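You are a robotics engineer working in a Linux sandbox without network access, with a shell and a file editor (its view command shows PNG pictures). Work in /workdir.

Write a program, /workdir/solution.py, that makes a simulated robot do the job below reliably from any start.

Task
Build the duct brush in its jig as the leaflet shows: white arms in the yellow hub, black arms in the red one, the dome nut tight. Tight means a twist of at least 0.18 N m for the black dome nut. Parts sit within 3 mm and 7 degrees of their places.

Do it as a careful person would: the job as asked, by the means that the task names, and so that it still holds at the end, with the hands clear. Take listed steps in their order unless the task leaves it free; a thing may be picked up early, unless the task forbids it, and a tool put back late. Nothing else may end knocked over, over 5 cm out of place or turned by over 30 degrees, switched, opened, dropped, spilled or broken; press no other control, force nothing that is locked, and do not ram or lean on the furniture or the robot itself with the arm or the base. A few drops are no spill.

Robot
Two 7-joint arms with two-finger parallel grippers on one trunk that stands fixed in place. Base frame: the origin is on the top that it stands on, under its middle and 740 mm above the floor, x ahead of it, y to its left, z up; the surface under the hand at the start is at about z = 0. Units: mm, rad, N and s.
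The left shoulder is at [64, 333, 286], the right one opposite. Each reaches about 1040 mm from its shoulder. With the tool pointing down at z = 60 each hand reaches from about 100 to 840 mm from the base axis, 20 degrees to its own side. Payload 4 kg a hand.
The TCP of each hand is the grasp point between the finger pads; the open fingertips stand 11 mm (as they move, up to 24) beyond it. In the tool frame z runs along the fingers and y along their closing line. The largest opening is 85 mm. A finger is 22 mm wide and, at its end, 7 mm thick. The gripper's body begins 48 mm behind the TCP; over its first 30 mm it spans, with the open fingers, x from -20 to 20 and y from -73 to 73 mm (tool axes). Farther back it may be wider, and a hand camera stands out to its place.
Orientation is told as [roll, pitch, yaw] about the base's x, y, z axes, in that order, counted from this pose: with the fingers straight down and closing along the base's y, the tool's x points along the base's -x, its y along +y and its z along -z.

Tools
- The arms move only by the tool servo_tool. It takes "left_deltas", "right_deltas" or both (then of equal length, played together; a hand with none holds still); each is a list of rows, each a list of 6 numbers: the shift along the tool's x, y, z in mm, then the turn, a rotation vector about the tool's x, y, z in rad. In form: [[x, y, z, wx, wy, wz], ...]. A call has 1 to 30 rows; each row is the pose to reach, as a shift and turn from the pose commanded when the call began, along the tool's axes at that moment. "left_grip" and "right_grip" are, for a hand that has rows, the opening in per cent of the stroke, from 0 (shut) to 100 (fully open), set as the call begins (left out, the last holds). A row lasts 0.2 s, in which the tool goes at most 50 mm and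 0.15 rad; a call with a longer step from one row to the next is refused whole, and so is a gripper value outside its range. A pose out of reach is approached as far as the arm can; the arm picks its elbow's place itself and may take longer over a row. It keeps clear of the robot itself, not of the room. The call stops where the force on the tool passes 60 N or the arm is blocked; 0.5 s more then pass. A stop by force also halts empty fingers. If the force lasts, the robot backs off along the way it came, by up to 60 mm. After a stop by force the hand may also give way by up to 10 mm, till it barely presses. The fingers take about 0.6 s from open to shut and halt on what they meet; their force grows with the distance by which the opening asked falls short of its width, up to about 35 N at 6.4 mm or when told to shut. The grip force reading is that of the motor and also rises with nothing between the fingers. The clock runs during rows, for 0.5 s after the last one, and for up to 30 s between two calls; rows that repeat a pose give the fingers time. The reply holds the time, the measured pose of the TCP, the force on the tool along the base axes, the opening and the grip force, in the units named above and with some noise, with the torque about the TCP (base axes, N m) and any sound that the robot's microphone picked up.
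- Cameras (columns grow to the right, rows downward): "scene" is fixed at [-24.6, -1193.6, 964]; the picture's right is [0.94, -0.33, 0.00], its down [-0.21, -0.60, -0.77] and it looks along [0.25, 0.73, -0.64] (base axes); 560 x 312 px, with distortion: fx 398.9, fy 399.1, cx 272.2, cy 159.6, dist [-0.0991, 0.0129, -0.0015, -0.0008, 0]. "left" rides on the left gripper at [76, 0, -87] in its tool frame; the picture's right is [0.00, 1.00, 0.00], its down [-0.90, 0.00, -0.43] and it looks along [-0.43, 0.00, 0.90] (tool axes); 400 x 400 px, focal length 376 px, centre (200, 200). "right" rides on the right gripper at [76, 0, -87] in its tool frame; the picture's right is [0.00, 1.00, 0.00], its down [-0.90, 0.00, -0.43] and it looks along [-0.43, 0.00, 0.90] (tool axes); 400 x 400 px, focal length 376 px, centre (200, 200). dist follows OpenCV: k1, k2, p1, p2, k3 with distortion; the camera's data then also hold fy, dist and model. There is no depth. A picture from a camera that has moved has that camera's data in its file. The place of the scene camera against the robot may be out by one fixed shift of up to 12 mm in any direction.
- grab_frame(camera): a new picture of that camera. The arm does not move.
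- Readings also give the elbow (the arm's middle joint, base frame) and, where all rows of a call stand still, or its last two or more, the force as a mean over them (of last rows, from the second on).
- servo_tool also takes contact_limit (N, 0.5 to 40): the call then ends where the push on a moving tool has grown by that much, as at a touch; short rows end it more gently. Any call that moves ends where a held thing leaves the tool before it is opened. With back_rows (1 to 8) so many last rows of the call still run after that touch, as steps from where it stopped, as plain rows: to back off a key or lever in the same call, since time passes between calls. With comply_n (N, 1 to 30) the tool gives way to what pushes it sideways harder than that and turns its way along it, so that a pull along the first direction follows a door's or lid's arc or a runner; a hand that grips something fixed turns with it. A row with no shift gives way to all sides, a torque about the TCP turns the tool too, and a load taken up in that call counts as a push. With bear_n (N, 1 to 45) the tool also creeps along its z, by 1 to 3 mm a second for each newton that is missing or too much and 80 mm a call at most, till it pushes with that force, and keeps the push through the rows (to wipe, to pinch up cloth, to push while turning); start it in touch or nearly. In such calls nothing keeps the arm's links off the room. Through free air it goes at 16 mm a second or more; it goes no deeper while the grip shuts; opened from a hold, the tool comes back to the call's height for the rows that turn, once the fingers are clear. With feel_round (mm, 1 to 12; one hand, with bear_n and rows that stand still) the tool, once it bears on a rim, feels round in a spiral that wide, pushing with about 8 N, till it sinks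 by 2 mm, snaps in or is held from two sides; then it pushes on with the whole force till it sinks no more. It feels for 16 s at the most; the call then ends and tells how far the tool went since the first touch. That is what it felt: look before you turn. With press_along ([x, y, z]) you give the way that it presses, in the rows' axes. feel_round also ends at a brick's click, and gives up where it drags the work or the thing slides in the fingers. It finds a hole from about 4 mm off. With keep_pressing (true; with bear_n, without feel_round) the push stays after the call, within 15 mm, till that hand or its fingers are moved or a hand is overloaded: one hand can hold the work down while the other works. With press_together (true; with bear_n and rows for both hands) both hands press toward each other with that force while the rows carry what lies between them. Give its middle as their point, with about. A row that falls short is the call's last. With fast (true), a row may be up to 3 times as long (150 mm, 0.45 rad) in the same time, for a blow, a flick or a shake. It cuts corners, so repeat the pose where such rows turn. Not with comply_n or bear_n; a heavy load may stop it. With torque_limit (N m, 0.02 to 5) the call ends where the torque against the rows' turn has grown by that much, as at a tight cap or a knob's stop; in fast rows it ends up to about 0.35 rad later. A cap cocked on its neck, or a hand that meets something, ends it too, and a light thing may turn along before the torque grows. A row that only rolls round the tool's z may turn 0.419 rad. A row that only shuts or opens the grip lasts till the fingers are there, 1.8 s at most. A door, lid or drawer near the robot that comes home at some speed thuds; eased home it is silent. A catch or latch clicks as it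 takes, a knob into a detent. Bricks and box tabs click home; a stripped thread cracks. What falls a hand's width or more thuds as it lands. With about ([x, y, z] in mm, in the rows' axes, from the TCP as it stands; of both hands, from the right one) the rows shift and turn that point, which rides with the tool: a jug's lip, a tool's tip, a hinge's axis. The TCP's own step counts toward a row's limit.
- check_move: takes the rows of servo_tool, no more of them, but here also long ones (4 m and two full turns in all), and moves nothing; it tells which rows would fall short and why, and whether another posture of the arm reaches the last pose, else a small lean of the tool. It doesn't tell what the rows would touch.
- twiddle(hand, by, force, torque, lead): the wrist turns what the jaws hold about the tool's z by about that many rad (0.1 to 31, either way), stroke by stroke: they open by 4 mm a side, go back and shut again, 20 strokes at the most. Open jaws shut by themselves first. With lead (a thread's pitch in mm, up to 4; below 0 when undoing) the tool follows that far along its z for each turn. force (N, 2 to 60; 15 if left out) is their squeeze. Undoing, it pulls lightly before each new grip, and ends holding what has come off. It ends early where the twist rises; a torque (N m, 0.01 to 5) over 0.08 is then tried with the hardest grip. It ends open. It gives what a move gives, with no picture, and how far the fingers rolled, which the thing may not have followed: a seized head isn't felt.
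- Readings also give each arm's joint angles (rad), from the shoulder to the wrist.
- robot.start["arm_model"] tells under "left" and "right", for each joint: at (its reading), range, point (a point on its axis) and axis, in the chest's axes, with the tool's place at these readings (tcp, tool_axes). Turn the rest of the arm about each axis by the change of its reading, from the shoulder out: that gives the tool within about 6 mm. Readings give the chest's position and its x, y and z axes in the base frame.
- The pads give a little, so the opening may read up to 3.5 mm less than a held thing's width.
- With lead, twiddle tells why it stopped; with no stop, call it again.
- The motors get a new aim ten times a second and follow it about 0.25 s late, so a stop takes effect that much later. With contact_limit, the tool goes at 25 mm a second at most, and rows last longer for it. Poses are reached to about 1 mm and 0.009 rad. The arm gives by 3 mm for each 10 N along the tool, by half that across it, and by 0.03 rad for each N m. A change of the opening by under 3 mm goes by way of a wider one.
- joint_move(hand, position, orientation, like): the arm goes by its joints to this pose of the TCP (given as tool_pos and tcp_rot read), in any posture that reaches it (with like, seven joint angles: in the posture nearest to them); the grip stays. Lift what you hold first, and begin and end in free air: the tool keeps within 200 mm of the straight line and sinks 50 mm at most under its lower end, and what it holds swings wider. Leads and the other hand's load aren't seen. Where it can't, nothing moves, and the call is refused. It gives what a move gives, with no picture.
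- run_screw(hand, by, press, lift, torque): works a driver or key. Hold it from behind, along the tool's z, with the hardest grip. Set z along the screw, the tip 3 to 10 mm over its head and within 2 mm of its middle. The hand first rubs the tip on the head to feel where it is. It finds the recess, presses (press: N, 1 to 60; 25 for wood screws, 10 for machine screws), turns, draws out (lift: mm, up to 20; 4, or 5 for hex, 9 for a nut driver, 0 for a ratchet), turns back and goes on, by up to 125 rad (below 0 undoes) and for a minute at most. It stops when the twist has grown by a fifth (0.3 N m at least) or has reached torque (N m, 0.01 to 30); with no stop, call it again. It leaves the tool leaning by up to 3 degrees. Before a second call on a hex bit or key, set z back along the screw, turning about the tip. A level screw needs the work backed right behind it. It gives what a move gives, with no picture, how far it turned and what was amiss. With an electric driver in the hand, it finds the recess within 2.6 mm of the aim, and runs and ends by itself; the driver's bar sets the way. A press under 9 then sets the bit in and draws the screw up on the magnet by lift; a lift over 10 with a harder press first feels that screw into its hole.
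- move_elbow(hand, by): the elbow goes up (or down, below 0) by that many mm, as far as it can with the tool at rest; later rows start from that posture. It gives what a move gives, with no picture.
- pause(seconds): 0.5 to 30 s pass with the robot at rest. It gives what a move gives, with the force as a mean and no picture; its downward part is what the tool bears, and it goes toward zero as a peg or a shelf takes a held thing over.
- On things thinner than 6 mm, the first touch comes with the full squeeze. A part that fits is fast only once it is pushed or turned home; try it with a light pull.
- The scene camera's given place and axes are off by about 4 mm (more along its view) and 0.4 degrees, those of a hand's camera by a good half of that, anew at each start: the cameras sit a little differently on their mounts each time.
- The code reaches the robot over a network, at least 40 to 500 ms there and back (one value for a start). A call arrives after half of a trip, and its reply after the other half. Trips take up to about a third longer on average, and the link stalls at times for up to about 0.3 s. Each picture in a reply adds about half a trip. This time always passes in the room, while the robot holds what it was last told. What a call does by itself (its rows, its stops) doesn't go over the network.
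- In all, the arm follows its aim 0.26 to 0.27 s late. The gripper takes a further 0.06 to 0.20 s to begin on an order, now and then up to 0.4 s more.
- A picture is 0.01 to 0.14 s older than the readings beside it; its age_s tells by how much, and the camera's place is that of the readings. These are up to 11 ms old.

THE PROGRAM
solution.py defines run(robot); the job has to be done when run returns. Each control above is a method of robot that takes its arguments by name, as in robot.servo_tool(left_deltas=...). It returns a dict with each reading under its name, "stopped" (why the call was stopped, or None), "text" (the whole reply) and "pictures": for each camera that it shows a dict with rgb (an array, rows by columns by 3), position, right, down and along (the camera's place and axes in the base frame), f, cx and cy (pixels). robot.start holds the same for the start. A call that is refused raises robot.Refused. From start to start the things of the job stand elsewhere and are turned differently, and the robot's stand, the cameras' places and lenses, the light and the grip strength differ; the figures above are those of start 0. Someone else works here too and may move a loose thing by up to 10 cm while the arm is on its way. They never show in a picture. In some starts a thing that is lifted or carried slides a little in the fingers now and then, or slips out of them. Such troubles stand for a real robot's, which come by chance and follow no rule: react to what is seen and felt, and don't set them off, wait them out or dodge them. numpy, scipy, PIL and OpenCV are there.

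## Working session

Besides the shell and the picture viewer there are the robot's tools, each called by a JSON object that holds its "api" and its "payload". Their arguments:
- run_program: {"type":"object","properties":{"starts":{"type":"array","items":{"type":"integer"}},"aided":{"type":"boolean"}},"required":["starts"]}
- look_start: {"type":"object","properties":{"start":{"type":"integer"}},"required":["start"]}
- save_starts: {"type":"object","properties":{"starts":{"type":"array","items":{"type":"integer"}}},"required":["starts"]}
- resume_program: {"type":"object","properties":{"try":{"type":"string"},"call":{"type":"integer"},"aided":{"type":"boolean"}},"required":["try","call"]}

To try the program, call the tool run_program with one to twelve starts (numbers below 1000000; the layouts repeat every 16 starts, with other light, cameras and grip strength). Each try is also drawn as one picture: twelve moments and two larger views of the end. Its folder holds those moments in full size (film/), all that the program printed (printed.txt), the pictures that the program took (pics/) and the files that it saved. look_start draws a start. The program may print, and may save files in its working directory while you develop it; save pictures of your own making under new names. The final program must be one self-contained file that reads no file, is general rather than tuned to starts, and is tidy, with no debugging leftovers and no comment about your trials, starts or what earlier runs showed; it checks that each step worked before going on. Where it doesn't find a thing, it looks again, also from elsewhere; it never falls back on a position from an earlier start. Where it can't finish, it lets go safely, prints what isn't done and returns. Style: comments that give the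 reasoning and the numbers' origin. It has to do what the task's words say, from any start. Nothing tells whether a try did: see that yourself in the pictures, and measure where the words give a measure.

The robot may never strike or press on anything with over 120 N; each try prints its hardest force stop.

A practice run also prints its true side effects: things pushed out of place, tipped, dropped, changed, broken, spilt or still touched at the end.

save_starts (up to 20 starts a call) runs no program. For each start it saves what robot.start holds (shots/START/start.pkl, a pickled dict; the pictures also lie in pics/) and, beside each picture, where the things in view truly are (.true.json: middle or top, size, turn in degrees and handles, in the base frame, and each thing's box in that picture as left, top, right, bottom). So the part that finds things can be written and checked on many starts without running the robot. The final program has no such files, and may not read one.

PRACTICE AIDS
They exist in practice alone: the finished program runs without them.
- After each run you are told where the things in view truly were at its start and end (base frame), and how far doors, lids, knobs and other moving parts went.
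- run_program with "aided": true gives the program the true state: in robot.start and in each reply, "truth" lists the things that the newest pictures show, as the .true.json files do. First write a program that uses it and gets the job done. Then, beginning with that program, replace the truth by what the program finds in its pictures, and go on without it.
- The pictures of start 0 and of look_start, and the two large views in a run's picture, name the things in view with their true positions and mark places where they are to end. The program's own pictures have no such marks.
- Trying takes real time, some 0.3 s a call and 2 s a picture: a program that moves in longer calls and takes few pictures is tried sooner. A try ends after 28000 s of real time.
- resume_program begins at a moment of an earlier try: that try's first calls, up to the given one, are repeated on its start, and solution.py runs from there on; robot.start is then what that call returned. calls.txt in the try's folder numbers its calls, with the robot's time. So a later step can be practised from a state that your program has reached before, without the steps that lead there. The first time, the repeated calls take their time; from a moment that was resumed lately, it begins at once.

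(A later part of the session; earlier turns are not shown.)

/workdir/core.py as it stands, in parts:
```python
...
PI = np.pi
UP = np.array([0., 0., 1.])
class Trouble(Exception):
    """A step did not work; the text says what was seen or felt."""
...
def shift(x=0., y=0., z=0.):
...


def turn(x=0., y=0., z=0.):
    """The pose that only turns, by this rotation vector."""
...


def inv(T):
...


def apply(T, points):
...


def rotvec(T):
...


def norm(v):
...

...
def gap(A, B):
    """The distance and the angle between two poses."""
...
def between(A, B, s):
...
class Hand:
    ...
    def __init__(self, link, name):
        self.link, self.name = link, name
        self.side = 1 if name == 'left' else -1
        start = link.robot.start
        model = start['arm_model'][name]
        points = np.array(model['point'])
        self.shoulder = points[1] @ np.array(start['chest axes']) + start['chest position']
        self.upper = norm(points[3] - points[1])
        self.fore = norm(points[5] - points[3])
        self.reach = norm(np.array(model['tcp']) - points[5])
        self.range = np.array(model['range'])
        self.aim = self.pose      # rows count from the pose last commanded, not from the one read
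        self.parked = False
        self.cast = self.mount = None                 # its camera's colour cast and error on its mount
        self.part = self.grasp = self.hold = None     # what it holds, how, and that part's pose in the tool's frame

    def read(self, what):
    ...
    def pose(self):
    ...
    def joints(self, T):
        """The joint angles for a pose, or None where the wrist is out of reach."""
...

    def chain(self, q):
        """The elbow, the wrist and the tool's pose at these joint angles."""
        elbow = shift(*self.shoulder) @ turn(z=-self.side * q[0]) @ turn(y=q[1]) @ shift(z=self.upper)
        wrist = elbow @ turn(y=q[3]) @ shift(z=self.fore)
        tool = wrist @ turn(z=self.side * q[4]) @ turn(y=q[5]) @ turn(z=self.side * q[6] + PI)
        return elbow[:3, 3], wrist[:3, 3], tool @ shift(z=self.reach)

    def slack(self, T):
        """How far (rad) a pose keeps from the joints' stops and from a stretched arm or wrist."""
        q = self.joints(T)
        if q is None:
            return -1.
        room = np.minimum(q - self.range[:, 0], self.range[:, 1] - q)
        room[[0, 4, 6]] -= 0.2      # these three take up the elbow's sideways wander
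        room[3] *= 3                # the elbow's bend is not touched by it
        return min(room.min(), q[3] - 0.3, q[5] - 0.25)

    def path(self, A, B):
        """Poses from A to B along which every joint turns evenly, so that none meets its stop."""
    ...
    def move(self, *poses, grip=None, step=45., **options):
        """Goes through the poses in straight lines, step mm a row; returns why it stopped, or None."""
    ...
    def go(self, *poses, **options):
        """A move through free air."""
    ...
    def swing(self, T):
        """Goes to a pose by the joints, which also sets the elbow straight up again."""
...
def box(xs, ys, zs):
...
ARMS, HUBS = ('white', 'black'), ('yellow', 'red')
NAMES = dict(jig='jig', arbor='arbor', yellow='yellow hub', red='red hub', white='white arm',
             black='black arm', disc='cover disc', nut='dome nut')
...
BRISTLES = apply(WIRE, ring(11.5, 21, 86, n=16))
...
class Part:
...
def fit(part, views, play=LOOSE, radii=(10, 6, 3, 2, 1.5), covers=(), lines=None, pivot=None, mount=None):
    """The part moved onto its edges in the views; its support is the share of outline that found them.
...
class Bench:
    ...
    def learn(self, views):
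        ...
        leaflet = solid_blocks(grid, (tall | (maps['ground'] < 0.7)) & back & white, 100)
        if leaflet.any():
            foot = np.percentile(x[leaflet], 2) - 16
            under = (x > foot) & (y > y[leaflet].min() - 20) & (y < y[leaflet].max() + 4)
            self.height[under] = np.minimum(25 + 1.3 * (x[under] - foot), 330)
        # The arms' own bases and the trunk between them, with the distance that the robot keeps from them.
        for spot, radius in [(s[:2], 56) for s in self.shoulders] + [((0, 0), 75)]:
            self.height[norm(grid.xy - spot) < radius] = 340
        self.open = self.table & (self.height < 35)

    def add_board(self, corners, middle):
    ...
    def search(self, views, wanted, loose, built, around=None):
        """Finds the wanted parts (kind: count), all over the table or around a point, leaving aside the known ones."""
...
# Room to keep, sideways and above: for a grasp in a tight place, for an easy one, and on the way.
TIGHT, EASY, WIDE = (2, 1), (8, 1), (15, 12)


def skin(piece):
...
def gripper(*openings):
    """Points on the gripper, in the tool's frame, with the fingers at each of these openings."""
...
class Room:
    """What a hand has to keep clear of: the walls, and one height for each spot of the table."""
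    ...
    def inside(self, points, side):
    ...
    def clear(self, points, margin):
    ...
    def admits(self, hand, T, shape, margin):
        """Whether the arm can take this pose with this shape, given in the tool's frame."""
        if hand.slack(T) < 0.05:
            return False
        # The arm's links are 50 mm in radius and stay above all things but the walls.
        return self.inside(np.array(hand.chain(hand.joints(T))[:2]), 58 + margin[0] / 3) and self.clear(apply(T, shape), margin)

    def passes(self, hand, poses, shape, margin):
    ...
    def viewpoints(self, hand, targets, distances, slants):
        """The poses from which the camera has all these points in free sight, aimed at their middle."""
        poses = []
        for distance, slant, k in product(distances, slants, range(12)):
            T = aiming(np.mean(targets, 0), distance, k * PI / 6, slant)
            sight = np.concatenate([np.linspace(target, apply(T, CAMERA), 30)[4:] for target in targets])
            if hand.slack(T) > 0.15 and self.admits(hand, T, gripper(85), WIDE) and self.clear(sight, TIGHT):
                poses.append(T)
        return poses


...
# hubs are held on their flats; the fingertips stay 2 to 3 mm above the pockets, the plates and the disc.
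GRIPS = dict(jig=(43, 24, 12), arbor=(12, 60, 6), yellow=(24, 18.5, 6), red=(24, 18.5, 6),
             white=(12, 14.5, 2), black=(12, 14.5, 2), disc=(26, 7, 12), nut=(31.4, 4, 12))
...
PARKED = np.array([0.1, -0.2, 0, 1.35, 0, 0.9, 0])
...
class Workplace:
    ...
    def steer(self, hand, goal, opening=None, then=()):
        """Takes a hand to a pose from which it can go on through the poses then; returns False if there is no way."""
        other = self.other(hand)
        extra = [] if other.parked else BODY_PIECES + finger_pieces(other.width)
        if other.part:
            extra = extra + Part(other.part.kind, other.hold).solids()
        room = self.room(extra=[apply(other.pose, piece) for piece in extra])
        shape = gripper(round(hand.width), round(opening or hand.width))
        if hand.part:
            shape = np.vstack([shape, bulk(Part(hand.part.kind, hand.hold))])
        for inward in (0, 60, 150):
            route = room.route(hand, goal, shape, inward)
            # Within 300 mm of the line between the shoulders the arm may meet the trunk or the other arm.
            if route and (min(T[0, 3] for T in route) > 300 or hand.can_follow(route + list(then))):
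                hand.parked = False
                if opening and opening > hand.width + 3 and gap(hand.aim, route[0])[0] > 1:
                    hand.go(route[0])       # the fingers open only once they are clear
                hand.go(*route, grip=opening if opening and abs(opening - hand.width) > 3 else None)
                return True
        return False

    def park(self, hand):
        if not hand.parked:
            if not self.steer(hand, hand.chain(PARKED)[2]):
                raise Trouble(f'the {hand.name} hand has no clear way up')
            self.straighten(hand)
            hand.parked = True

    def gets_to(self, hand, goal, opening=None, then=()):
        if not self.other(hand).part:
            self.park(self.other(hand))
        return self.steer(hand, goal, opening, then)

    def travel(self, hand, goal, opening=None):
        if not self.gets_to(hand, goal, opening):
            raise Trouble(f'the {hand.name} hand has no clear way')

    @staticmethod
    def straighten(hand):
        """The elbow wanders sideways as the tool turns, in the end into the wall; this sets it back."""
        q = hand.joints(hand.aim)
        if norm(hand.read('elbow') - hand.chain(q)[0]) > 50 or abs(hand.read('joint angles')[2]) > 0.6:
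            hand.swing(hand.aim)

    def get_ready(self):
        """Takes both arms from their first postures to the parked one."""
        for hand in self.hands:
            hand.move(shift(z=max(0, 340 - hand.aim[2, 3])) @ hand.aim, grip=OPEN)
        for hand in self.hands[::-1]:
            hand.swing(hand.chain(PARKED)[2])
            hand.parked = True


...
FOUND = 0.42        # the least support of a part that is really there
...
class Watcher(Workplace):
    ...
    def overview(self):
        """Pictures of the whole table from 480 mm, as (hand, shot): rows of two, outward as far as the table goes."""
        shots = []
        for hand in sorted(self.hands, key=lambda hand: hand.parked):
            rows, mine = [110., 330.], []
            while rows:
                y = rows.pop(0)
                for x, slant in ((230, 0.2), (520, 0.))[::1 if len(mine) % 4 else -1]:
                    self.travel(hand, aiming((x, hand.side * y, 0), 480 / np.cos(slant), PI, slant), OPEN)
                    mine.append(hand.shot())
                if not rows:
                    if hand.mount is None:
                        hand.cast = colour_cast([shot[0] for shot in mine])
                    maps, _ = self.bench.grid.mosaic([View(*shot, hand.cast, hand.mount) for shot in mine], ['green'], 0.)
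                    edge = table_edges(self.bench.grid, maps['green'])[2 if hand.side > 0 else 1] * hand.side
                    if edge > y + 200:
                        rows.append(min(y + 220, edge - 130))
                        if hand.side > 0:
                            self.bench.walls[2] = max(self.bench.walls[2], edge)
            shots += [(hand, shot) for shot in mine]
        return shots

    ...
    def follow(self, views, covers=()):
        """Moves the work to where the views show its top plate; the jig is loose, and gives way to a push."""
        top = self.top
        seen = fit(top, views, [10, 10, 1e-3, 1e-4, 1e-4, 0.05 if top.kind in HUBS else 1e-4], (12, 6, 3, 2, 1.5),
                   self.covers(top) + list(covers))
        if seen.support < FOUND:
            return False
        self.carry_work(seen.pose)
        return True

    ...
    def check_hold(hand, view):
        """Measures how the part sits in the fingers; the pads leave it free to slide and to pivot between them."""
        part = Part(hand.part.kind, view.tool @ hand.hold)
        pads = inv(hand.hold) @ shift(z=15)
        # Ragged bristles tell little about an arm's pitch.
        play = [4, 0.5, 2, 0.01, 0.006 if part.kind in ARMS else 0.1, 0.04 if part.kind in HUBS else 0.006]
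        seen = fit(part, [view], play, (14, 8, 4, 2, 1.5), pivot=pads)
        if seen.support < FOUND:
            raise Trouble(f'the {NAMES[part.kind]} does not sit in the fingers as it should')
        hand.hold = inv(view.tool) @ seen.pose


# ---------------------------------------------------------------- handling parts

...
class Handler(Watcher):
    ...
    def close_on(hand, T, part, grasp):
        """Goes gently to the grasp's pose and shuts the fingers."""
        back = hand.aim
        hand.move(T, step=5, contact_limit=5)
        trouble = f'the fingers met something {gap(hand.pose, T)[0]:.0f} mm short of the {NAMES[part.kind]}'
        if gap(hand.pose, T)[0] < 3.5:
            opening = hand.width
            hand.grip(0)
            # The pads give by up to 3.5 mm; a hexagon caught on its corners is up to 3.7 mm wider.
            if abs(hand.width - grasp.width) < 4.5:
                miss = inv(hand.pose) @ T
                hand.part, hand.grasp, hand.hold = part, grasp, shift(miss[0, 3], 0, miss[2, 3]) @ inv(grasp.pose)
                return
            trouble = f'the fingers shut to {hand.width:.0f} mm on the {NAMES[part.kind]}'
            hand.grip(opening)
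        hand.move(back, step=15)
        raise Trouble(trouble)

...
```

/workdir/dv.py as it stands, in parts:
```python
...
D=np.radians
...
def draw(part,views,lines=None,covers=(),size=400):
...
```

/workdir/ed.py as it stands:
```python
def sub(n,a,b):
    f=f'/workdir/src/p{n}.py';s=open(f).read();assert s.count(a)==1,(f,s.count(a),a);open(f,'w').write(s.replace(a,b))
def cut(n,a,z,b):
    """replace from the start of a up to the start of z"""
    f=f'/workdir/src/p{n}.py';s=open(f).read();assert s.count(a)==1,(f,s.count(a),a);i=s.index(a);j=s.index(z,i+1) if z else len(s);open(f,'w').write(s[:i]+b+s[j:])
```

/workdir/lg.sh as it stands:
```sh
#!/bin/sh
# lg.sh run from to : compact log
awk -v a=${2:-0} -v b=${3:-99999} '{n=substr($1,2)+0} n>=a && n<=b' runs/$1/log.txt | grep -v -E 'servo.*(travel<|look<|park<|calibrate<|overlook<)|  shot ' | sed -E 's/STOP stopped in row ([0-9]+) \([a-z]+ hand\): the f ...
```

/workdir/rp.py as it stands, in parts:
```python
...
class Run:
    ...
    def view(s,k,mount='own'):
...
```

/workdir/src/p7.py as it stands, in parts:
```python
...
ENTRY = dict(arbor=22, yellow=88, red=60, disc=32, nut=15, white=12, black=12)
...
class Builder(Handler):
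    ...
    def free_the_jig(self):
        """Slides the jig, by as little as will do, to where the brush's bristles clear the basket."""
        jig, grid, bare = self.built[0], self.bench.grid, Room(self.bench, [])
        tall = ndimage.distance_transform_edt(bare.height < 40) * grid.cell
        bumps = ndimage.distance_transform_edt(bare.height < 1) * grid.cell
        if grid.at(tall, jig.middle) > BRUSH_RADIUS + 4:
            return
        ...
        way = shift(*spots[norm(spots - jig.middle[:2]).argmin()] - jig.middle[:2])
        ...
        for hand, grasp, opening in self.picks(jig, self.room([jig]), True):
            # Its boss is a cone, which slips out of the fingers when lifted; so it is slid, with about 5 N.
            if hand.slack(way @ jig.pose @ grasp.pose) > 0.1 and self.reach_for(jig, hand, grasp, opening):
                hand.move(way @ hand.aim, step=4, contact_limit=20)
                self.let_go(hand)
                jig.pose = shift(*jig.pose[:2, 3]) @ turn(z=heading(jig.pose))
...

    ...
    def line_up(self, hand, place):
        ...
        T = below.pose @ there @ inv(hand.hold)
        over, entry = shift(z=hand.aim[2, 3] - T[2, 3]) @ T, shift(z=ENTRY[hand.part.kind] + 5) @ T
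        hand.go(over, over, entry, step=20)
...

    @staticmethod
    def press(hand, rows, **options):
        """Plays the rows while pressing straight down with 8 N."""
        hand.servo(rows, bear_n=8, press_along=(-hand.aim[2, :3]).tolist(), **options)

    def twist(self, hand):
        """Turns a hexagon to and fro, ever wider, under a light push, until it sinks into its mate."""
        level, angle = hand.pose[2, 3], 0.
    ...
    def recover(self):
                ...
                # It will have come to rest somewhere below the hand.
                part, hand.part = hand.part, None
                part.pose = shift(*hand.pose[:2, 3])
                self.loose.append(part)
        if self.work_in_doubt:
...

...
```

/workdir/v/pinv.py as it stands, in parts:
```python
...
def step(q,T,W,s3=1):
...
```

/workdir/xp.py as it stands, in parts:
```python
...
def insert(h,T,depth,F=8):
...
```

```bash
cd /workdir && tail -12 runs/016_start6/log.txt | cut -c1-260; grep -c "  check" runs/016*/log.txt; ./lg.sh 016_start8 226 250 | cut -c1-180; ./lg.sh 016_start4 445 450;  ./lg.sh 016_start4 126 166 | grep -v -E "search|let_go"
```

```text
[506 1114]   search all ['red[ 286. -312.]1.00', 'disc[ 418. -324.]1.00', 'nut[388. 504.]0.90', 'black[ 170. -344.]0.73', 'black[ 300. -183.]0.72', 'black[333. 280.]0.71', 'black[ 389. -166.]0.70', 'black[ 210. -150.]0.70', 'black[ 443. -209.]0.69', 'white[-47
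[508 1128]    servo r 30 [ 544.6 -105.   380.5] F [-0.3 -0.1  0. ] w 85.2 J3 0.41 el -221    look<locate<fetch
[509 1135]    servo r 30 [-62.2 267.2 216.8] F [-1.  -0.3  0.6] w 85.2 J3 -0.04 el -79    look<locate<fetch
[510 1136]    servo r 3 [-59.9 267.9  99.7] F [-0.3 -0.2 -0.1] w 85.2 J3 -0.09 el -35    look<locate<fetch
[511 1136]    shot 134 right [-59.9 267.9  99.7] age 0.051 look<locate<fetch
[513 1141]    servo r 14 [-73.1 288.1  99.4] F [-1.4  0.1  0.3] w 85.2 J3 -0.33 el 25    look<locate<fetch
[514 1141]    shot 135 right [-73.1 288.1  99.4] age 0.042 look<locate<fetch
[514 1141]   search {'white': 1} ['white[122. 323.]0.54']
[514 1141] TROUBLE the right hand has no clear way up park<look<locate
[514 1141] TROUBLE the right hand has no clear way up park<look<locate
[514 1141] TROUBLE the right hand has no clear way up park<look<locate
[514 1141] TROUBLE six tries did not get past this build<run<run
runs/016_start1/log.txt:0
runs/016_start13/log.txt:0
runs/016_start2/log.txt:0
runs/016_start4/log.txt:3
runs/016_start6/log.txt:6
runs/016_start8/log.txt:0
[226 538] servo r 10 [312.1 211.3 47.1] F [ 0.1 -0.3 -0.1] w 30.2 {'contact_limit': 5} close_on<reach_for<pick
[227 539] servo r 1 [313.3 210.9 47.4] F [-0.3 0.3 0.4] w 12.2 {'right_grip': 0.0} grip<close_on<reach_for
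[228 541] servo r 4 [313.4 210. 72.8] F [ 0.5 0.7 -1.1] w 12.2 pick
[229 544] TROUBLE the right hand was stopped: stopped in row 14 (right hand): the held thing left the tool; the commanded pose is now the measured one travel<line_up
[233 556] search {'white': 1} []
[235 562] search {'white': 1} ['white[426. 180.]0.93']
[237 572] joint r 0 [ 532. -286.3 684.9] F [ 1.1 -0.6 0.2] w 85.1 swing<straighten<park
[241 581] search {'white': 1} ['white[427. 179.]0.95']
[241 581] measure white [428. 177.7 24.8] yaw 22.2 lean 90.4 sup 0.85 moved [ 0.6 -1.2 1.1] | TRUE yaw 21.0 tilt 90 d [-0. -1.3 -0.2]
[242 588] servo l 21 [438.6 168.2 89.2] F [-0.1 0.4 0.1] w 41.8 {'left_grip': 49.4} reach_for<pick
[243 588] fit reach_for<pick white [428.1 177.2 24.8] yaw 21.7 lean 90.4 sup 0.84 moved [ 0.1 -0.5 -0. ] | TRUE yaw 21.0 tilt 90 d [ 0.1 -1.8 -0.2]
[243 588] close_on left white cost 1.0 slack 0.45 tilt 20
[244 591] servo l 10 [444.3 183.1 45.8] F [0. 0.6 0. ] w 41.8 {'contact_limit': 5} close_on<reach_for<pick
[245 593] servo l 1 [444.4 182.9 46. ] F [0.3 0.4 0. ] w 23.6 {'left_grip': 0.0} grip<close_on<reach_for
[246 594] servo l 4 [443.3 182.5 69.9] F [-1.3 -1. -0.5] w 23.6 pick
[246 594] HAND OVER
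[250 609] close_on right white cost 0.0 slack 0.60 tilt 47
[445 1004] search {'black': 1} ['black[ 235. -204.]0.84']
[445 1004] measure black [ 234.4 -202.8 15. ] yaw 48.3 lean 0.0 sup 0.66 moved [-0.3 1.6 0.3] | TRUE yaw 48.0 tilt 0 d [-0.6 -1.8 0. ]
[447 1011] servo l 25 [ 206.9 -231.2 82.5] F [-0.2 1.4 0.2] w 30.6 {'left_grip': 35.3} reach_for<pick
[448 1011] fit reach_for<pick black [ 234.2 -203. 15. ] yaw 48.8 lean 0.0 sup 0.64 moved [-0.2 -0.2 -0. ] | TRUE yaw 48.0 tilt 0 d [-0.8 -2. 0. ]
[448 1011] close_on left black cost 0.0 slack 0.67 tilt 0
[449 1014] servo l 9 [ 211.6 -233.1 40.8] F [-0.4 0.1 -0.3] w 30.6 {'contact_limit': 5} close_on<reach_for<pick
[450 1016] servo l 3 [ 208.6 -231.2 82.6] F [ 0.4 -1. -0.7] w 30.6 close_on<reach_for<pick
[450 1016] TROUBLE the fingers met something 4 mm short of the black arm close_on<reach_for<pick
[126 265] servo l 2 [ 384.9 -177.5 45.5] F [ 6.9 -1. -0.8] w 37.8 {'contact_limit': 20} free_the_jig
[135 284] measure jig [ 385.8 -178.6 20.9] yaw -31.5 lean 0.0 sup 0.88 moved [ 0.6 -0.5 -0.1] | TRUE yaw -87.0 tilt 0 d [ 0.8 -0.6 -0.1]
[135 284] STEP clear_corners () cpu 24
[135 284] STEP add ('arbor',) cpu 24
[140 299] measure arbor [538.2 317. 10.4] yaw 155.0 lean 98.8 sup 0.53 moved [-8.1 2.8 -1.1] | TRUE yaw 153.0 tilt 98 d [ 0.2 -0. -0.6]
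[141 308] servo l 30 [513. 258.7 96.8] F [-0.2 -0.6 0.1] w 30.3 {'left_grip': 35.3} reach_for<pick
[142 311] servo l 7 [537.5 315.8 100.4] F [ 0.7 -0.5 0.6] w 30.3 {'left_grip': 35.3} reach_for<pick
[143 311] fit reach_for<pick arbor [538.9 316.1 10.4] yaw 154.7 lean 98.8 sup 0.69 moved [ 0.6 -0.8 -0. ] | TRUE yaw 153.0 tilt 98 d [ 0.9 -0.9 -0.6]
[143 311] close_on left arbor cost 1.0 slack 0.51 tilt 9
[144 315] servo l 15 [535.3 304.6 29.6] F [0. 0.5 0.8] w 30.3 {'contact_limit': 5} close_on<reach_for<pick
[145 316] servo l 1 [535.2 304.6 29.8] F [ 0.6 -0.5 1.3] w 12.1 {'left_grip': 0.0} grip<close_on<reach_for
[146 318] servo l 4 [535.4 303.8 54.9] F [-0.7 -0.8 -1.8] w 12.1 pick
[146 318] HAND OVER
[150 336] close_on right arbor cost 0.0 slack 0.78 tilt 51
[151 340] servo r 14 [404.5 -41.1 125.2] F [ 0.4 0.2 -0.2] w 30.2 {'contact_limit': 5} close_on<hand_over
[152 341] servo r 1 [404.5 -41.3 125.3] F [ 0. -0.1 0.6] w 12.0 {'right_grip': 0.0} grip<close_on<hand_over
[158 358] fit check_hold<line_up arbor [ 346.9 -177.6 137.8] yaw 148.5 lean 1.3 sup 0.62 moved [-0.9 -0. 0.3] | TRUE yaw 148.0 tilt 0 d [-0.1 0.4 -0.2]
[158 358] fit follow<line_up jig [ 385. -177. 21.] yaw -31.5 lean 0.0 sup 0.86 moved [-0.8 1.6 -0. ] | TRUE yaw -87.0 tilt 0 d [-0. 1. -0.]
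[159 360] servo r 5 [ 384.4 -175. 130.5] F [-0.5 0.2 -1.5] w 12.0 line_up
[160 362] servo r 8 [ 385.8 -175.8 123.4] F [ 0.4 -0.6 -0.2] w 12.0 {'contact_limit': 6} TOUCH seat
[161 370] servo r 3 [ 382.8 -174.7 117.2] F [ 0.5 -0.6 -0.1] w 12.0 {'bear_n': 8, 'feel_round': 4} STOP stopped in row 3 (right hand): it sank and bears again, or is held from two sides; the commanded pose is n
[162 370] servo r 1 [ 382.8 -174.8 117.2] F [ 1. -0.2 -4.8] w 12.0 seat
[163 372] servo r 5 [ 383.8 -174.9 115.7] F [ 1. 0.1 -6.5] w 12.0 {'contact_limit': 6} TOUCH seat
[164 378] servo r 3 [ 385.5 -176.4 102.5] F [ 0.7 -0.3 -0.5] w 12.0 {'bear_n': 8, 'feel_round': 5} STOP stopped in row 3 (right hand): it sank and bears again, or is held from two sides; the commanded pose is n
[165 379] servo r 1 [ 385.6 -176.4 103.5] F [ 1. -0.1 -2.4] w 12.0 seat
[166 380] servo r 2 [ 385.8 -176.5 102.3] F [0.4 0.8 0.6] w 12.0 {'contact_limit': 6} TOUCH seat
[166 380] seated [ 0.2 -0.2 -1.8] turn 2.9
```

```bash
cd /workdir && cat > v/ih2.py <<'E'
import sys,re; sys.path.insert(0,'/workdir')
from rp import *
res=[];ims=[]
for r in ('016_start1','016_start2','016_start4','016_start6','016_start8'):
    R=Run(r)
    for l in open(f'runs/{r}/log.txt'):
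        m=re.search(r'\[(\d+) .*check_hold.* (white|black) \[(.*?)\] yaw (\S+) lean (\S+) sup (\S+) moved \[(.*?)\].*tilt (\d+) d \[(.*?)\]',l)
        if not m:continue
        k=[i+1 for i,s in enumerate(R.shots) if s[0]<=int(m[1])][-1];v=R.view(k)
        mid,mv,d=(np.array(m[i].split(),float) for i in(3,7,9));a=D(float(m[4]))
        P=shift(*(mid-mv))@turn(z=a)@shift(*-Part(m[2],shift()).middle);p=Part(m[2],P);true=mid-d
        lines=[(box((-7.8,7.8),(-5.6,5.6),(0.3,23.7)),None,True,[BRISTLES])]
        pads=inv(P)@v.tool@shift(z=15)
        o=[]
        for dx,dz,dp in((0,0,0),(0,-3,0),(0,0,.15),(4,0,0),(0,-7,0),(0,0,-.3)):
            q=Part(p.kind,P@pads@shift(dx,0,-dz)@turn(y=dp)@inv(pads))
            s=fit(q,[v],[2,.3,1,.005,.01,.005],(4,4,2,1.5),lines=lines,pivot=pads);o.append(s.support)
            if not(dx or dz or dp):s0=s
        Rm=turn(z=-a)[:3,:3];e0,e1=Rm@(p.middle-true),Rm@(s0.middle-true);res.append(np.r_[e0,e1,o])
        ims+=draw(s0,[v],lines,size=200)
res=np.array(res);print(res[:,[0,3,5,6,7,8,9,10,11]]);print(res.mean(0),res.std(0))
ims+=[ims[0]*0]*(-len(ims)%8);cv2.imwrite('v/o.png',np.vstack([np.hstack(ims[i:i+8]) for i in range(0,len(ims),8)]))
E
python v/ih2.py
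```

```text
[[-0.2  -0.3  -0.4   0.71  0.71  0.07  0.06  0.05  0.39]
 [-1.39 -0.87 -0.61  0.87  0.81  1.    0.32  0.31  0.4 ]
 [-1.52 -1.68 -0.22  0.59  0.62  0.18  0.17  0.05  0.42]
 [-0.96 -1.14 -0.42  0.56  0.69  0.05  0.14  0.1   0.63]
 [-1.57 -1.6  -0.88  0.78  0.76  0.27  0.21  0.21  0.4 ]
 [-2.16 -1.35  0.72  0.56  0.05  0.04  0.04  0.04  0.26]
 [ 0.22 -0.59 -0.98  1.    0.82  0.88  0.29  0.33  0.45]
 [-0.64 -1.11 -0.61  1.    0.3   1.    0.39  0.52  0.65]
 [-0.31 -0.1  -0.74  0.88  0.9   1.    0.77  0.13  0.68]
 [-2.21 -1.06 -0.64  0.79  0.79  1.    0.6   0.28  0.21]
 [-1.58 -1.04 -0.22  0.75  0.71  0.97  0.12  0.09  0.29]
 [-1.56 -1.   -1.11  1.    0.89  0.96  0.77  0.27  0.09]
 [-0.9  -0.55 -0.87  1.    1.    1.    0.13  0.1   0.66]
 [-0.67 -0.11 -0.4   0.9   0.92  1.    0.13  0.09  0.09]
 [-0.74 -1.18 -0.21  1.    0.47  1.    0.4   0.55  0.58]
 [-0.46 -0.61  0.03  0.87  0.29  0.89  0.29  0.27  0.5 ]
 [-1.48  0.62  0.01  0.83  0.13  0.05  0.1   0.12  0.47]
 [-1.72 -0.18 -0.58  0.71  0.64  1.    0.18  0.24  0.17]
 [-1.83 -0.17 -0.41  0.84  0.8   0.8   0.92  0.37  0.27]
 [-2.27 -1.28 -0.47  0.83  0.82  0.96  0.22  0.35  0.09]
 [-1.68 -0.3  -1.08  0.75  0.74  0.89  0.68  0.14  0.14]
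 [-1.43 -0.5  -0.08  0.88  0.82  0.17  0.12  0.19  0.53]
 [-0.85 -1.3  -0.41  1.    0.25  1.    0.24  0.24  0.73]
 [ 0.32 -0.03 -0.45  0.93  0.8   1.    0.19  0.19  0.45]
 [-0.89 -0.94  0.1   0.65  0.54  0.13  0.04  0.1   0.44]
 [ 0.22 -0.3   0.5   1.    0.4   0.04  0.36  0.28  0.79]
 [-2.4  -1.22 -0.63  0.9   1.    1.    0.89  0.88  0.67]
 [-0.24 -0.47 -0.05  0.9   1.    0.93  0.26  0.17  0.64]
 [-1.5  -0.19 -0.4   0.44  0.09  0.07  0.1   0.05  0.51]
 [-0.82 -1.6  -0.95  0.95  0.85  0.9   0.33  0.4   0.36]
 [-1.72 -1.11 -0.02  1.    1.    1.    0.45  0.49  0.46]
 [-1.72 -1.67 -0.4   0.94  0.88  0.94  0.14  0.22  0.47]
 [-2.33 -1.82 -1.9   0.86  0.98  0.78  0.47  0.5   0.39]
 [-2.08 -2.13  1.01  0.    0.8   0.    0.84  0.69  0.22]
 [-1.98 -0.36  0.66  0.82  0.07  0.05  0.05  0.03  0.41]
 [ 0.15 -0.78  0.47  1.    0.78  1.    0.46  0.34  0.56]
 [ 0.41  1.76  5.63  0.92  0.92  1.    0.93  0.44  0.11]
 [-1.88  0.02  0.02  0.69  0.85  1.    0.76  0.33  0.46]
 [-1.8  -0.96 -1.56  0.91  0.96  1.    0.44  0.27  0.35]
 [-0.64 -0.55 -0.23  1.    0.89  0.89  0.18  0.23  0.57]
 [-1.21 -1.32  0.11  0.86  0.55  0.64  0.48  0.56  0.63]
 [-0.84  0.28 -0.96  0.94  0.2   0.19  0.09  0.16  0.5 ]
 [-1.12 -0.53 -0.69  1.    0.97  1.    0.47  0.38  0.68]
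 [ 0.   -1.12 -0.47  1.    0.51  0.26  0.41  0.57  0.62]
 [-2.69 -1.15 -0.05  0.65  0.07  0.11  0.09  0.04  0.4 ]]
[-1.17  0.05 -0.22 -0.75  0.05 -0.24  0.83  0.67  0.67  0.35  0.27  0.44] [0.81 0.38 1.06 0.7  0.38 1.05 0.19 0.29 0.4  0.26 0.19 0.19]
```

View /workdir/v/o.png

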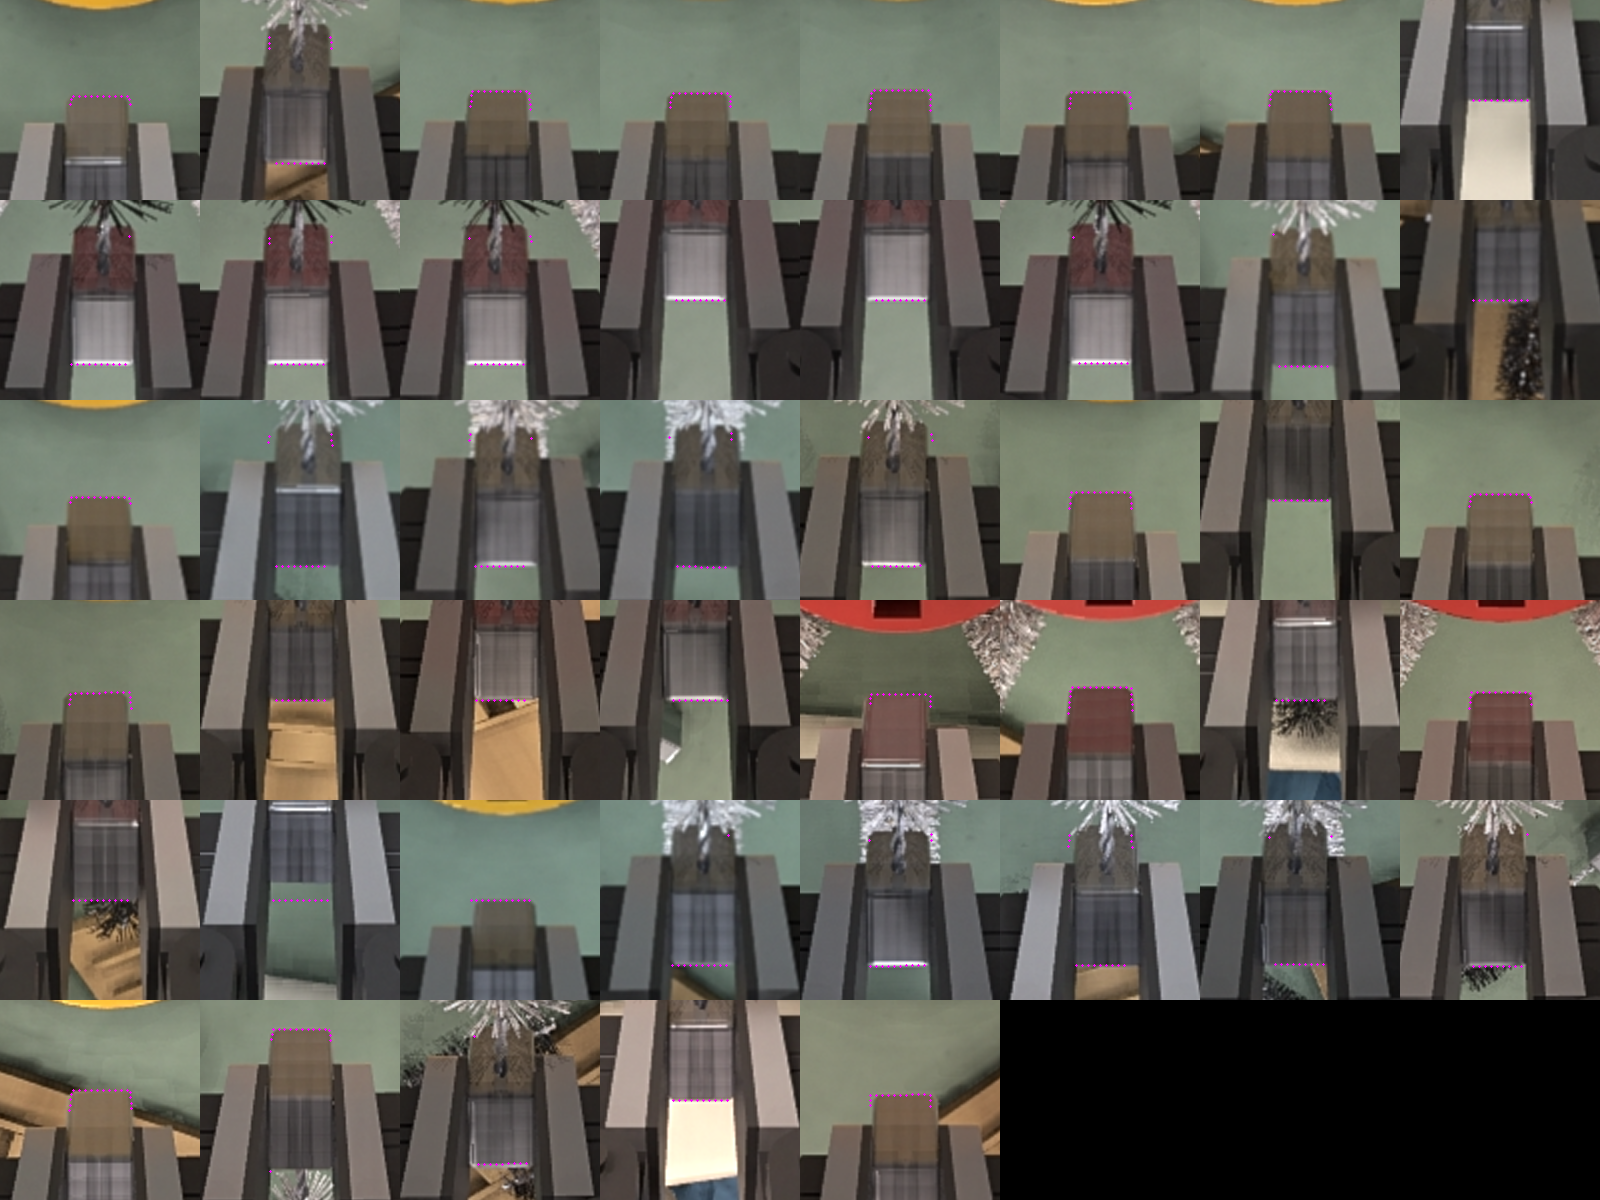

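```bash
cd /workdir && python v/ih.py 016_start6 016_start1 | cut -c1-110; ./lg.sh 016_start6 268 300 | cut -c1-200
```

```text
== 016_start6
120:arb prior[ 0.5 -0.5 -0.4] post[-0.2 -0.7 0.6] t0/1.2 s0.98 seat[-0.2 0.4 -0.1]
162:yel prior[-0.6 -0.2 -0.2] post[ 0.4 -0.7 0.1] t1/0.6 s0.94 seat[ 0. -0.7 0.6]
185:whi prior[-2.1 0.3 1. ] post[ 0.3 -0.1 0.5] t2/0.6 s0.80 seat[-1.3 -0.2 0.7]
231:whi prior[-2. -0.7 0.4] post[ 0.3 -0.7 0.8] t1/0.1 s1.00 seat[ 1.7 -2. 0.4]
273:whi prior[ 0.2 -0.1 0.3] post[-2.3 -0.9 0.2] t0/0.1 s0.59 seat[0.5 0.1 0.2]
301:whi prior[0.4 0. 5.9] post[0.4 0.2 4.5] t4/0.2 s0.62 seat[2.6 0.5 1.6]
329:whi prior[-1.9 0.5 0.4] post[-0.7 -0.2 0. ] t0/0.4 s0.66 seat[-0.4 -1.6 -0.6]
373:whi prior[-1.8 -0.3 -1.4] post[-1. 0.3 -1.4] t0/0.3 s0.67 seat[ 0.7 0.4 -0.6]
== 016_start1
108:arb prior[ 0.8 0.9 -1.2] post[ 0.8 0.4 -1. ] t0/0.2 s0.91 seat[ 0.2 -0.6 -0.9]
151:yel prior[-0.2 -0.6 -0.4] post[-1.2 -0.4 -0.3] t1/1.4 s0.95 seat[1.4 0.7 0.5]
192:whi prior[-0.2 -0.3 -0.4] post[-1.5 -0.3 -0.5] t1/0.1 s0.44 seat[-1.1 -0.3 -1.2]
222:whi prior[-1.4 0.6 -0.5] post[-1.6 1. -0.8] t1/0.2 s0.71 seat[ 0.5 -0.1 -0.6]
261:whi prior[-1.5 -0.1 -0.2] post[-3.7 -0.1 -0.6] t0/0.1 s0.37
276:whi prior[-1. 0.8 -0.4] post[-0.2 0.8 -0.4] t0/0.2 s0.32
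291:whi prior[-1.6 -0.2 -0.9] post[-2.2 -0.1 -1. ] t0/0.1 s0.50 seat[ 1.8 1.3 -0.9]
334:whi prior[-2.2 -0. 0.6] post[0.2 0. 1. ] t1/0.1 s0.95 seat[-0.8 -1.3 0.9]
377:whi prior[ 0.2 0.2 -0.9] post[ 0.1 0.2 -0.9] t0/0.4 s1.00 seat[ 1. -2.2 -0.1]
420:whi prior[-0.6 0.7 -0.7] post[-1.1 0.9 0.2] t1/0.3 s0.78 seat[-0.2 -0.3 0.7]
444:red prior[ 0.3 -0.5 0.1] post[ 0.5 -0.2 0.2] t0/0.9 s0.87 seat[-0.6 0.7 0.7]
465:bla prior[-0.3 0. -0.7] post[-2.7 -0. -0.8] t0/0.2 s0.33
488:bla prior[-2.2 -0.8 -0.4] post[-3.4 -0.7 -0.5] t0/0.3 s0.38
508:bla prior[-1.6 -0.6 -0.1] post[-2.6 -0.5 -0.6] t1/0.2 s0.38
528:bla prior[-1.6 0.2 -1. ] post[-2.6 0.4 -1.8] t2/0.2 s0.37
548:bla prior[-0.9 -0.2 -0.8] post[-3. -0.2 -1. ] t0/0.3 s0.37
568:bla prior[-0.7 -0.2 -0.3] post[-1.8 -0.2 -0.6] t0/0.1 s0.34
[268 593] fit reach_for<pick white [342.2 320. 23.9] yaw -0.5 lean 0.0 sup 0.73 moved [ 0. -0.6 0. ] | TRUE yaw 0.0 tilt 0 d [ 0.2 0. -0.1]
[268 593] close_on right white cost 0.0 slack 0.30 tilt 0
[269 596] servo r 9 [303. 320. 47.6] F [-0.8 -0.3 -0.7] w 29.9 {'contact_limit': 5} close_on<reach_for<pick
[270 598] servo r 1 [302.2 321.1 48.1] F [0.8 0.4 0.5] w 12.0 {'right_grip': 0.0} grip<close_on<reach_for
[271 600] servo r 4 [302.8 320.4 73.6] F [ 0.4 -0.4 -0.5] w 12.0 pick
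[273 606] fit check_hold<line_up white [283.2 31.8 162.2] yaw 130.1 lean 0.1 sup 0.59 moved [ 2.2 -1.4 -0.1] | TRUE yaw 130.0 tilt 0 d [ 2.2 -1.2 0.2]
[273 606] fit follow<line_up yellow [281. 33.9 61. ] yaw -109.5 lean 0.0 sup 0.97 moved [ 0.3 -0. 0. ] | TRUE yaw -49.0 tilt 0 d [ 1. -0.1 -0. ]
[274 610] servo r 10 [255.5 62.1 107.7] F [-0.5 -0.6 -0.6] w 12.0 line_up
[275 612] servo r 6 [256.8 62.1 90.2] F [ 0.2 -1.2 0.6] w 12.0 {'contact_limit': 6} TOUCH seat
[275 612] seated [0.5 0.1 0.2] turn 0.1
[276 615] servo r 1 [256.7 62.1 90. ] F [ 0.1 -0.6 -0.8] w 21.4 {'right_grip': 24.7} grip<let_go
[277 616] servo r 4 [256.5 63.4 120.3] F [ 0.3 -0.8 -0.2] w 21.4 let_go
[284 627] fit follow<inspect yellow [280.7 34.4 61. ] yaw -110.6 lean 0.0 sup 0.94 moved [-0.4 0.5 0. ] | TRUE yaw -51.0 tilt 0 d [ 0.7 0.4 -0. ]
[284 627] fit inspect white [232.3 92. 66.5] yaw 130.5 lean 0.3 sup 0.90 moved [-0.7 -0.3 0.8] | TRUE yaw 131.0 tilt 0 d [ 1.3 -1. 0.5]
[285 632] joint r 0 [264. 24.8 187.3] F [-0.4 0. 0.3] w 84.7 swing<straighten<inspect
[285 632] STEP add ('white',) cpu 37
[293 658] search {'white': 1} ['white[574. 270.]0.93']
[293 658] measure white [575.8 268.8 14.8] yaw 72.1 lean 0.0 sup 0.88 moved [ 1.6 -1.6 0.1] | TRUE yaw 72.0 tilt 0 d [-1.2 -0.2 -0.2]
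[294 666] servo l 24 [562.4 230.5 83.3] F [-0.4 0.7 -0.2] w 29.9 {'left_grip': 35.3} reach_for<pick
[295 666] fit reach_for<pick white [576.3 268.5 14.8] yaw 72.0 lean 0.0 sup 0.80 moved [ 0.5 -0.3 0. ] | TRUE yaw 72.0 tilt 0 d [-0.7 -0.5 -0.2]
[295 666] close_on left white cost 0.0 slack 0.50 tilt 0
[296 669] servo l 9 [565.1 231.7 39. ] F [-0.2 0.3 -0.5] w 29.9 {'contact_limit': 5} close_on<reach_for<pick
[297 670] servo l 1 [565. 231.5 39.2] F [1.1 0.7 0. ] w 12.2 {'left_grip': 0.0} grip<close_on<reach_for
[298 672] servo l 4 [564.7 232.5 65.1] F [ 0. -0.6 -0.1] w 12.2 pick
```

```bash
cd /workdir && python - <<'E'
from ed import *
cut(1,"    def chain(self, q):","    def slack(self, T):",'''    def frames(self, q):
        """The frame of each joint, and last the tool's; in turn the joints roll about their z and bend about their y."""
        frames = [shift(*self.shoulder)]
        for i, length in enumerate((0, self.upper, 0, self.fore, 0, 0, self.reach)):
            frames.append(frames[-1] @ turn(*self.axes[i] * q[i]) @ shift(z=length))
        return frames[:7] + [frames[7] @ turn(z=PI)]

    def chain(self, q):
        """The elbow, the wrist and the tool's pose at these joint angles."""
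        frames = self.frames(q)
        return frames[2][:3, 3], frames[4][:3, 3], frames[7]

    def elbows(self, poses):
        """Where the elbow will be at each of these poses: servo_tool takes the least joint motion for each step."""
        q, found = np.array(self.read('joint angles')), []
        error = self.read('elbow') - self.chain(q)[0]
        for A, B in zip([self.aim, *poses], poses):
            for s in np.linspace(0, 1, int(gap(A, B)[0] / 25) + 3)[1:]:
                *frames, tool = self.frames(q)
                axes = [frame[:3, :3] @ axis for frame, axis in zip(frames, self.axes)]
                slopes = np.array([[*np.cross(axis, tool[:3, 3] - frame[:3, 3]), *axis] for frame, axis in zip(frames, axes)])
                T = between(A, B, s)
                q = q + np.linalg.pinv(slopes.T) @ np.r_[T[:3, 3] - tool[:3, 3], rotvec(T @ inv(tool))]
            found.append(self.chain(q)[0] + error)
        return np.array(found)

''')
sub(1,"        self.range = np.array(model['range'])\n","""        self.range = np.array(model['range'])
        roll, bend = self.side * UP, [0, 1, 0]
        self.axes = np.array([-roll, bend, roll, bend, roll, bend, roll])
""")
sub(1,"        self.parked = False\n","""        self.parked = False
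        self.trail = []           # the routes it has taken since it last parked, gripped or let go
""")
sub(4,"""        # The arm's links are 50 mm in radius and stay above all things but the walls.
        return self.inside(np.array(hand.chain(hand.joints(T))[:2]), 58 + margin[0] / 3) and self.clear(apply(T, shape), margin)
""","""        # The arm's links stay above all things but the walls.
        elbow, wrist, _ = hand.chain(hand.joints(T))
        return (self.inside(elbow[None], ELBOW_RADIUS + 14) and self.inside(wrist[None], WRIST_RADIUS + margin[0] / 2)
                and self.clear(apply(T, shape), margin))
""")
sub(4,"TIGHT, EASY, WIDE = (2, 1), (8, 1), (15, 12)\n","TIGHT, EASY, WIDE = (2, 1), (8, 1), (15, 12)\nELBOW_RADIUS, WRIST_RADIUS = 66., 58.\n")
sub(4,"            if hand.slack(T) > 0.15 and self.admits(hand, T, gripper(85), WIDE) and self.clear(sight, TIGHT):",
"            if T[0, 3] > 100 and hand.slack(T) > 0.15 and self.admits(hand, T, gripper(85), WIDE) and self.clear(sight, TIGHT):")
sub(4,"jig=(43, 24, 12)","jig=(41, 24, 12)")
sub(3,"        self.open = self.table & (self.height < 35)\n","        self.open = self.table & (self.height < 35) & (x > 70)\n")
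cut(5,"                hand.parked = False\n","    def gets_to",'''                hand.parked = False
                hand.trail.append([hand.aim, *route])
                if opening and opening > hand.width + 3 and gap(hand.aim, route[0])[0] > 1:
                    hand.go(route[0])       # the fingers open only once they are clear
                self.drive(hand, route, then, opening if opening and abs(opening - hand.width) > 3 else None)
                return True
        return False

    def drive(self, hand, route, then=(), opening=None):
        """Follows a route. The elbow wanders sideways as the tool moves; it is set back before it comes near a wall."""
        room, least = Room(self.bench, []), 0
        while route:
            safe = [room.inside(elbow[None], ELBOW_RADIUS + 9) for elbow in hand.elbows([*route, *then])]
            count = len(route) if all(safe) else min(max(safe.index(False) - 1, least), len(route) - 2 + 2 * least)
            hand.go(*route[:count], grip=opening)
            route, least = route[count:], 2
            if route:
                hand.swing(hand.aim)

    def park(self, hand):
        if hand.parked:
            return
        while not self.steer(hand, hand.chain(PARKED)[2]):
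            if not hand.trail:
                raise Trouble(f'the {hand.name} hand has no clear way up')
            self.drive(hand, hand.trail.pop()[::-1])
        self.straighten(hand)
        hand.parked, hand.trail = True, []

''')
cut(5,"    @staticmethod\n    def straighten","    def get_ready",'''    @staticmethod
    def straighten(hand):
        """Sets the elbow back before its wander uses up the room that the other joints have to their stops."""
        if abs(hand.read('joint angles')[2]) > 0.4:
            hand.swing(hand.aim)

''')
sub(5,"((230, 0.2), (520, 0.))","((230, 0.3), (520, 0.))")
cut(5,"        pads = inv(hand.hold)","        if seen.support < FOUND:\n            raise Trouble(f'the {NAMES[part.kind]} does not sit in the f",'''        pads = inv(hand.hold) @ shift(z=15)
        if part.kind in ARMS:
            # The block mirrors what lies around it, so any edge has to do, which is found from 2 mm off at most.
            lines = [(box((-7.8, 7.8), (-5.6, 5.6), (0.3, 23.7)), None, True, [BRISTLES])]
            fits = [fit(Part(part.kind, part.pose @ shift(x=x)), [view], [2, 0.3, 1, 0.005, 0.01, 0.005], (4, 4, 2, 1.5),
                        lines=lines, pivot=pads) for x in (0, -3.5, 3.5)]
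            seen = max(fits, key=lambda seen: seen.support + 0.3 * (seen is fits[0]))
        else:
            seen = fit(part, [view], [4, 0.5, 2, 0.01, 0.1, 0.04 if part.kind in HUBS else 0.006], (14, 8, 4, 2, 1.5), pivot=pads)
''')
sub(6,"""        hand.move(T, step=5, contact_limit=5)
""","""        if not hand.move(T, step=5, contact_limit=5) and gap(hand.pose, T)[0] > 1.6:
            hand.move(T @ inv(hand.pose) @ hand.aim, contact_limit=5)
""")
sub(6,"""                hand.part, hand.grasp, hand.hold = part, grasp, shift(miss[0, 3], 0, miss[2, 3]) @ inv(grasp.pose)
""","""                hand.part, hand.grasp, hand.hold = part, grasp, shift(miss[0, 3], 0, miss[2, 3]) @ inv(grasp.pose)
                hand.trail = []
""")
sub(6,"        part, hand.part = hand.part, None\n        part.pose = hand.pose @ hand.hold\n","        part, hand.part, hand.trail = hand.part, None, []\n        part.pose = hand.pose @ hand.hold\n")
sub(7,"""                hand.move(way @ hand.aim, step=4, contact_limit=20)
""","""                goal = way @ hand.pose
                for _ in range(4):      # the arm gives way, and stays some millimetres behind
                    hand.move(shift(*goal[:2, 3] - hand.pose[:2, 3]) @ hand.aim, step=4, contact_limit=20)
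                    if norm(goal[:2, 3] - hand.pose[:2, 3]) < 2:
                        break
""")
sub(7,"with about 5 N.","with 5 to 10 N.")
sub(7,"shift(z=ENTRY[hand.part.kind] + 5) @ T","shift(z=ENTRY[hand.part.kind] + 9) @ T")
E
grep -n "def inspect" -A18 src/p7.py | head -3
```

```text
166:    def inspect(self, hand, part, goal):
167-        """Checks in two pictures that a part just released sits at its goal, and counts it as built."""
168-        part.pose = shift(*goal[:3, 3]) @ turn(z=heading(goal if part.kind in ARMS else part.pose))
```

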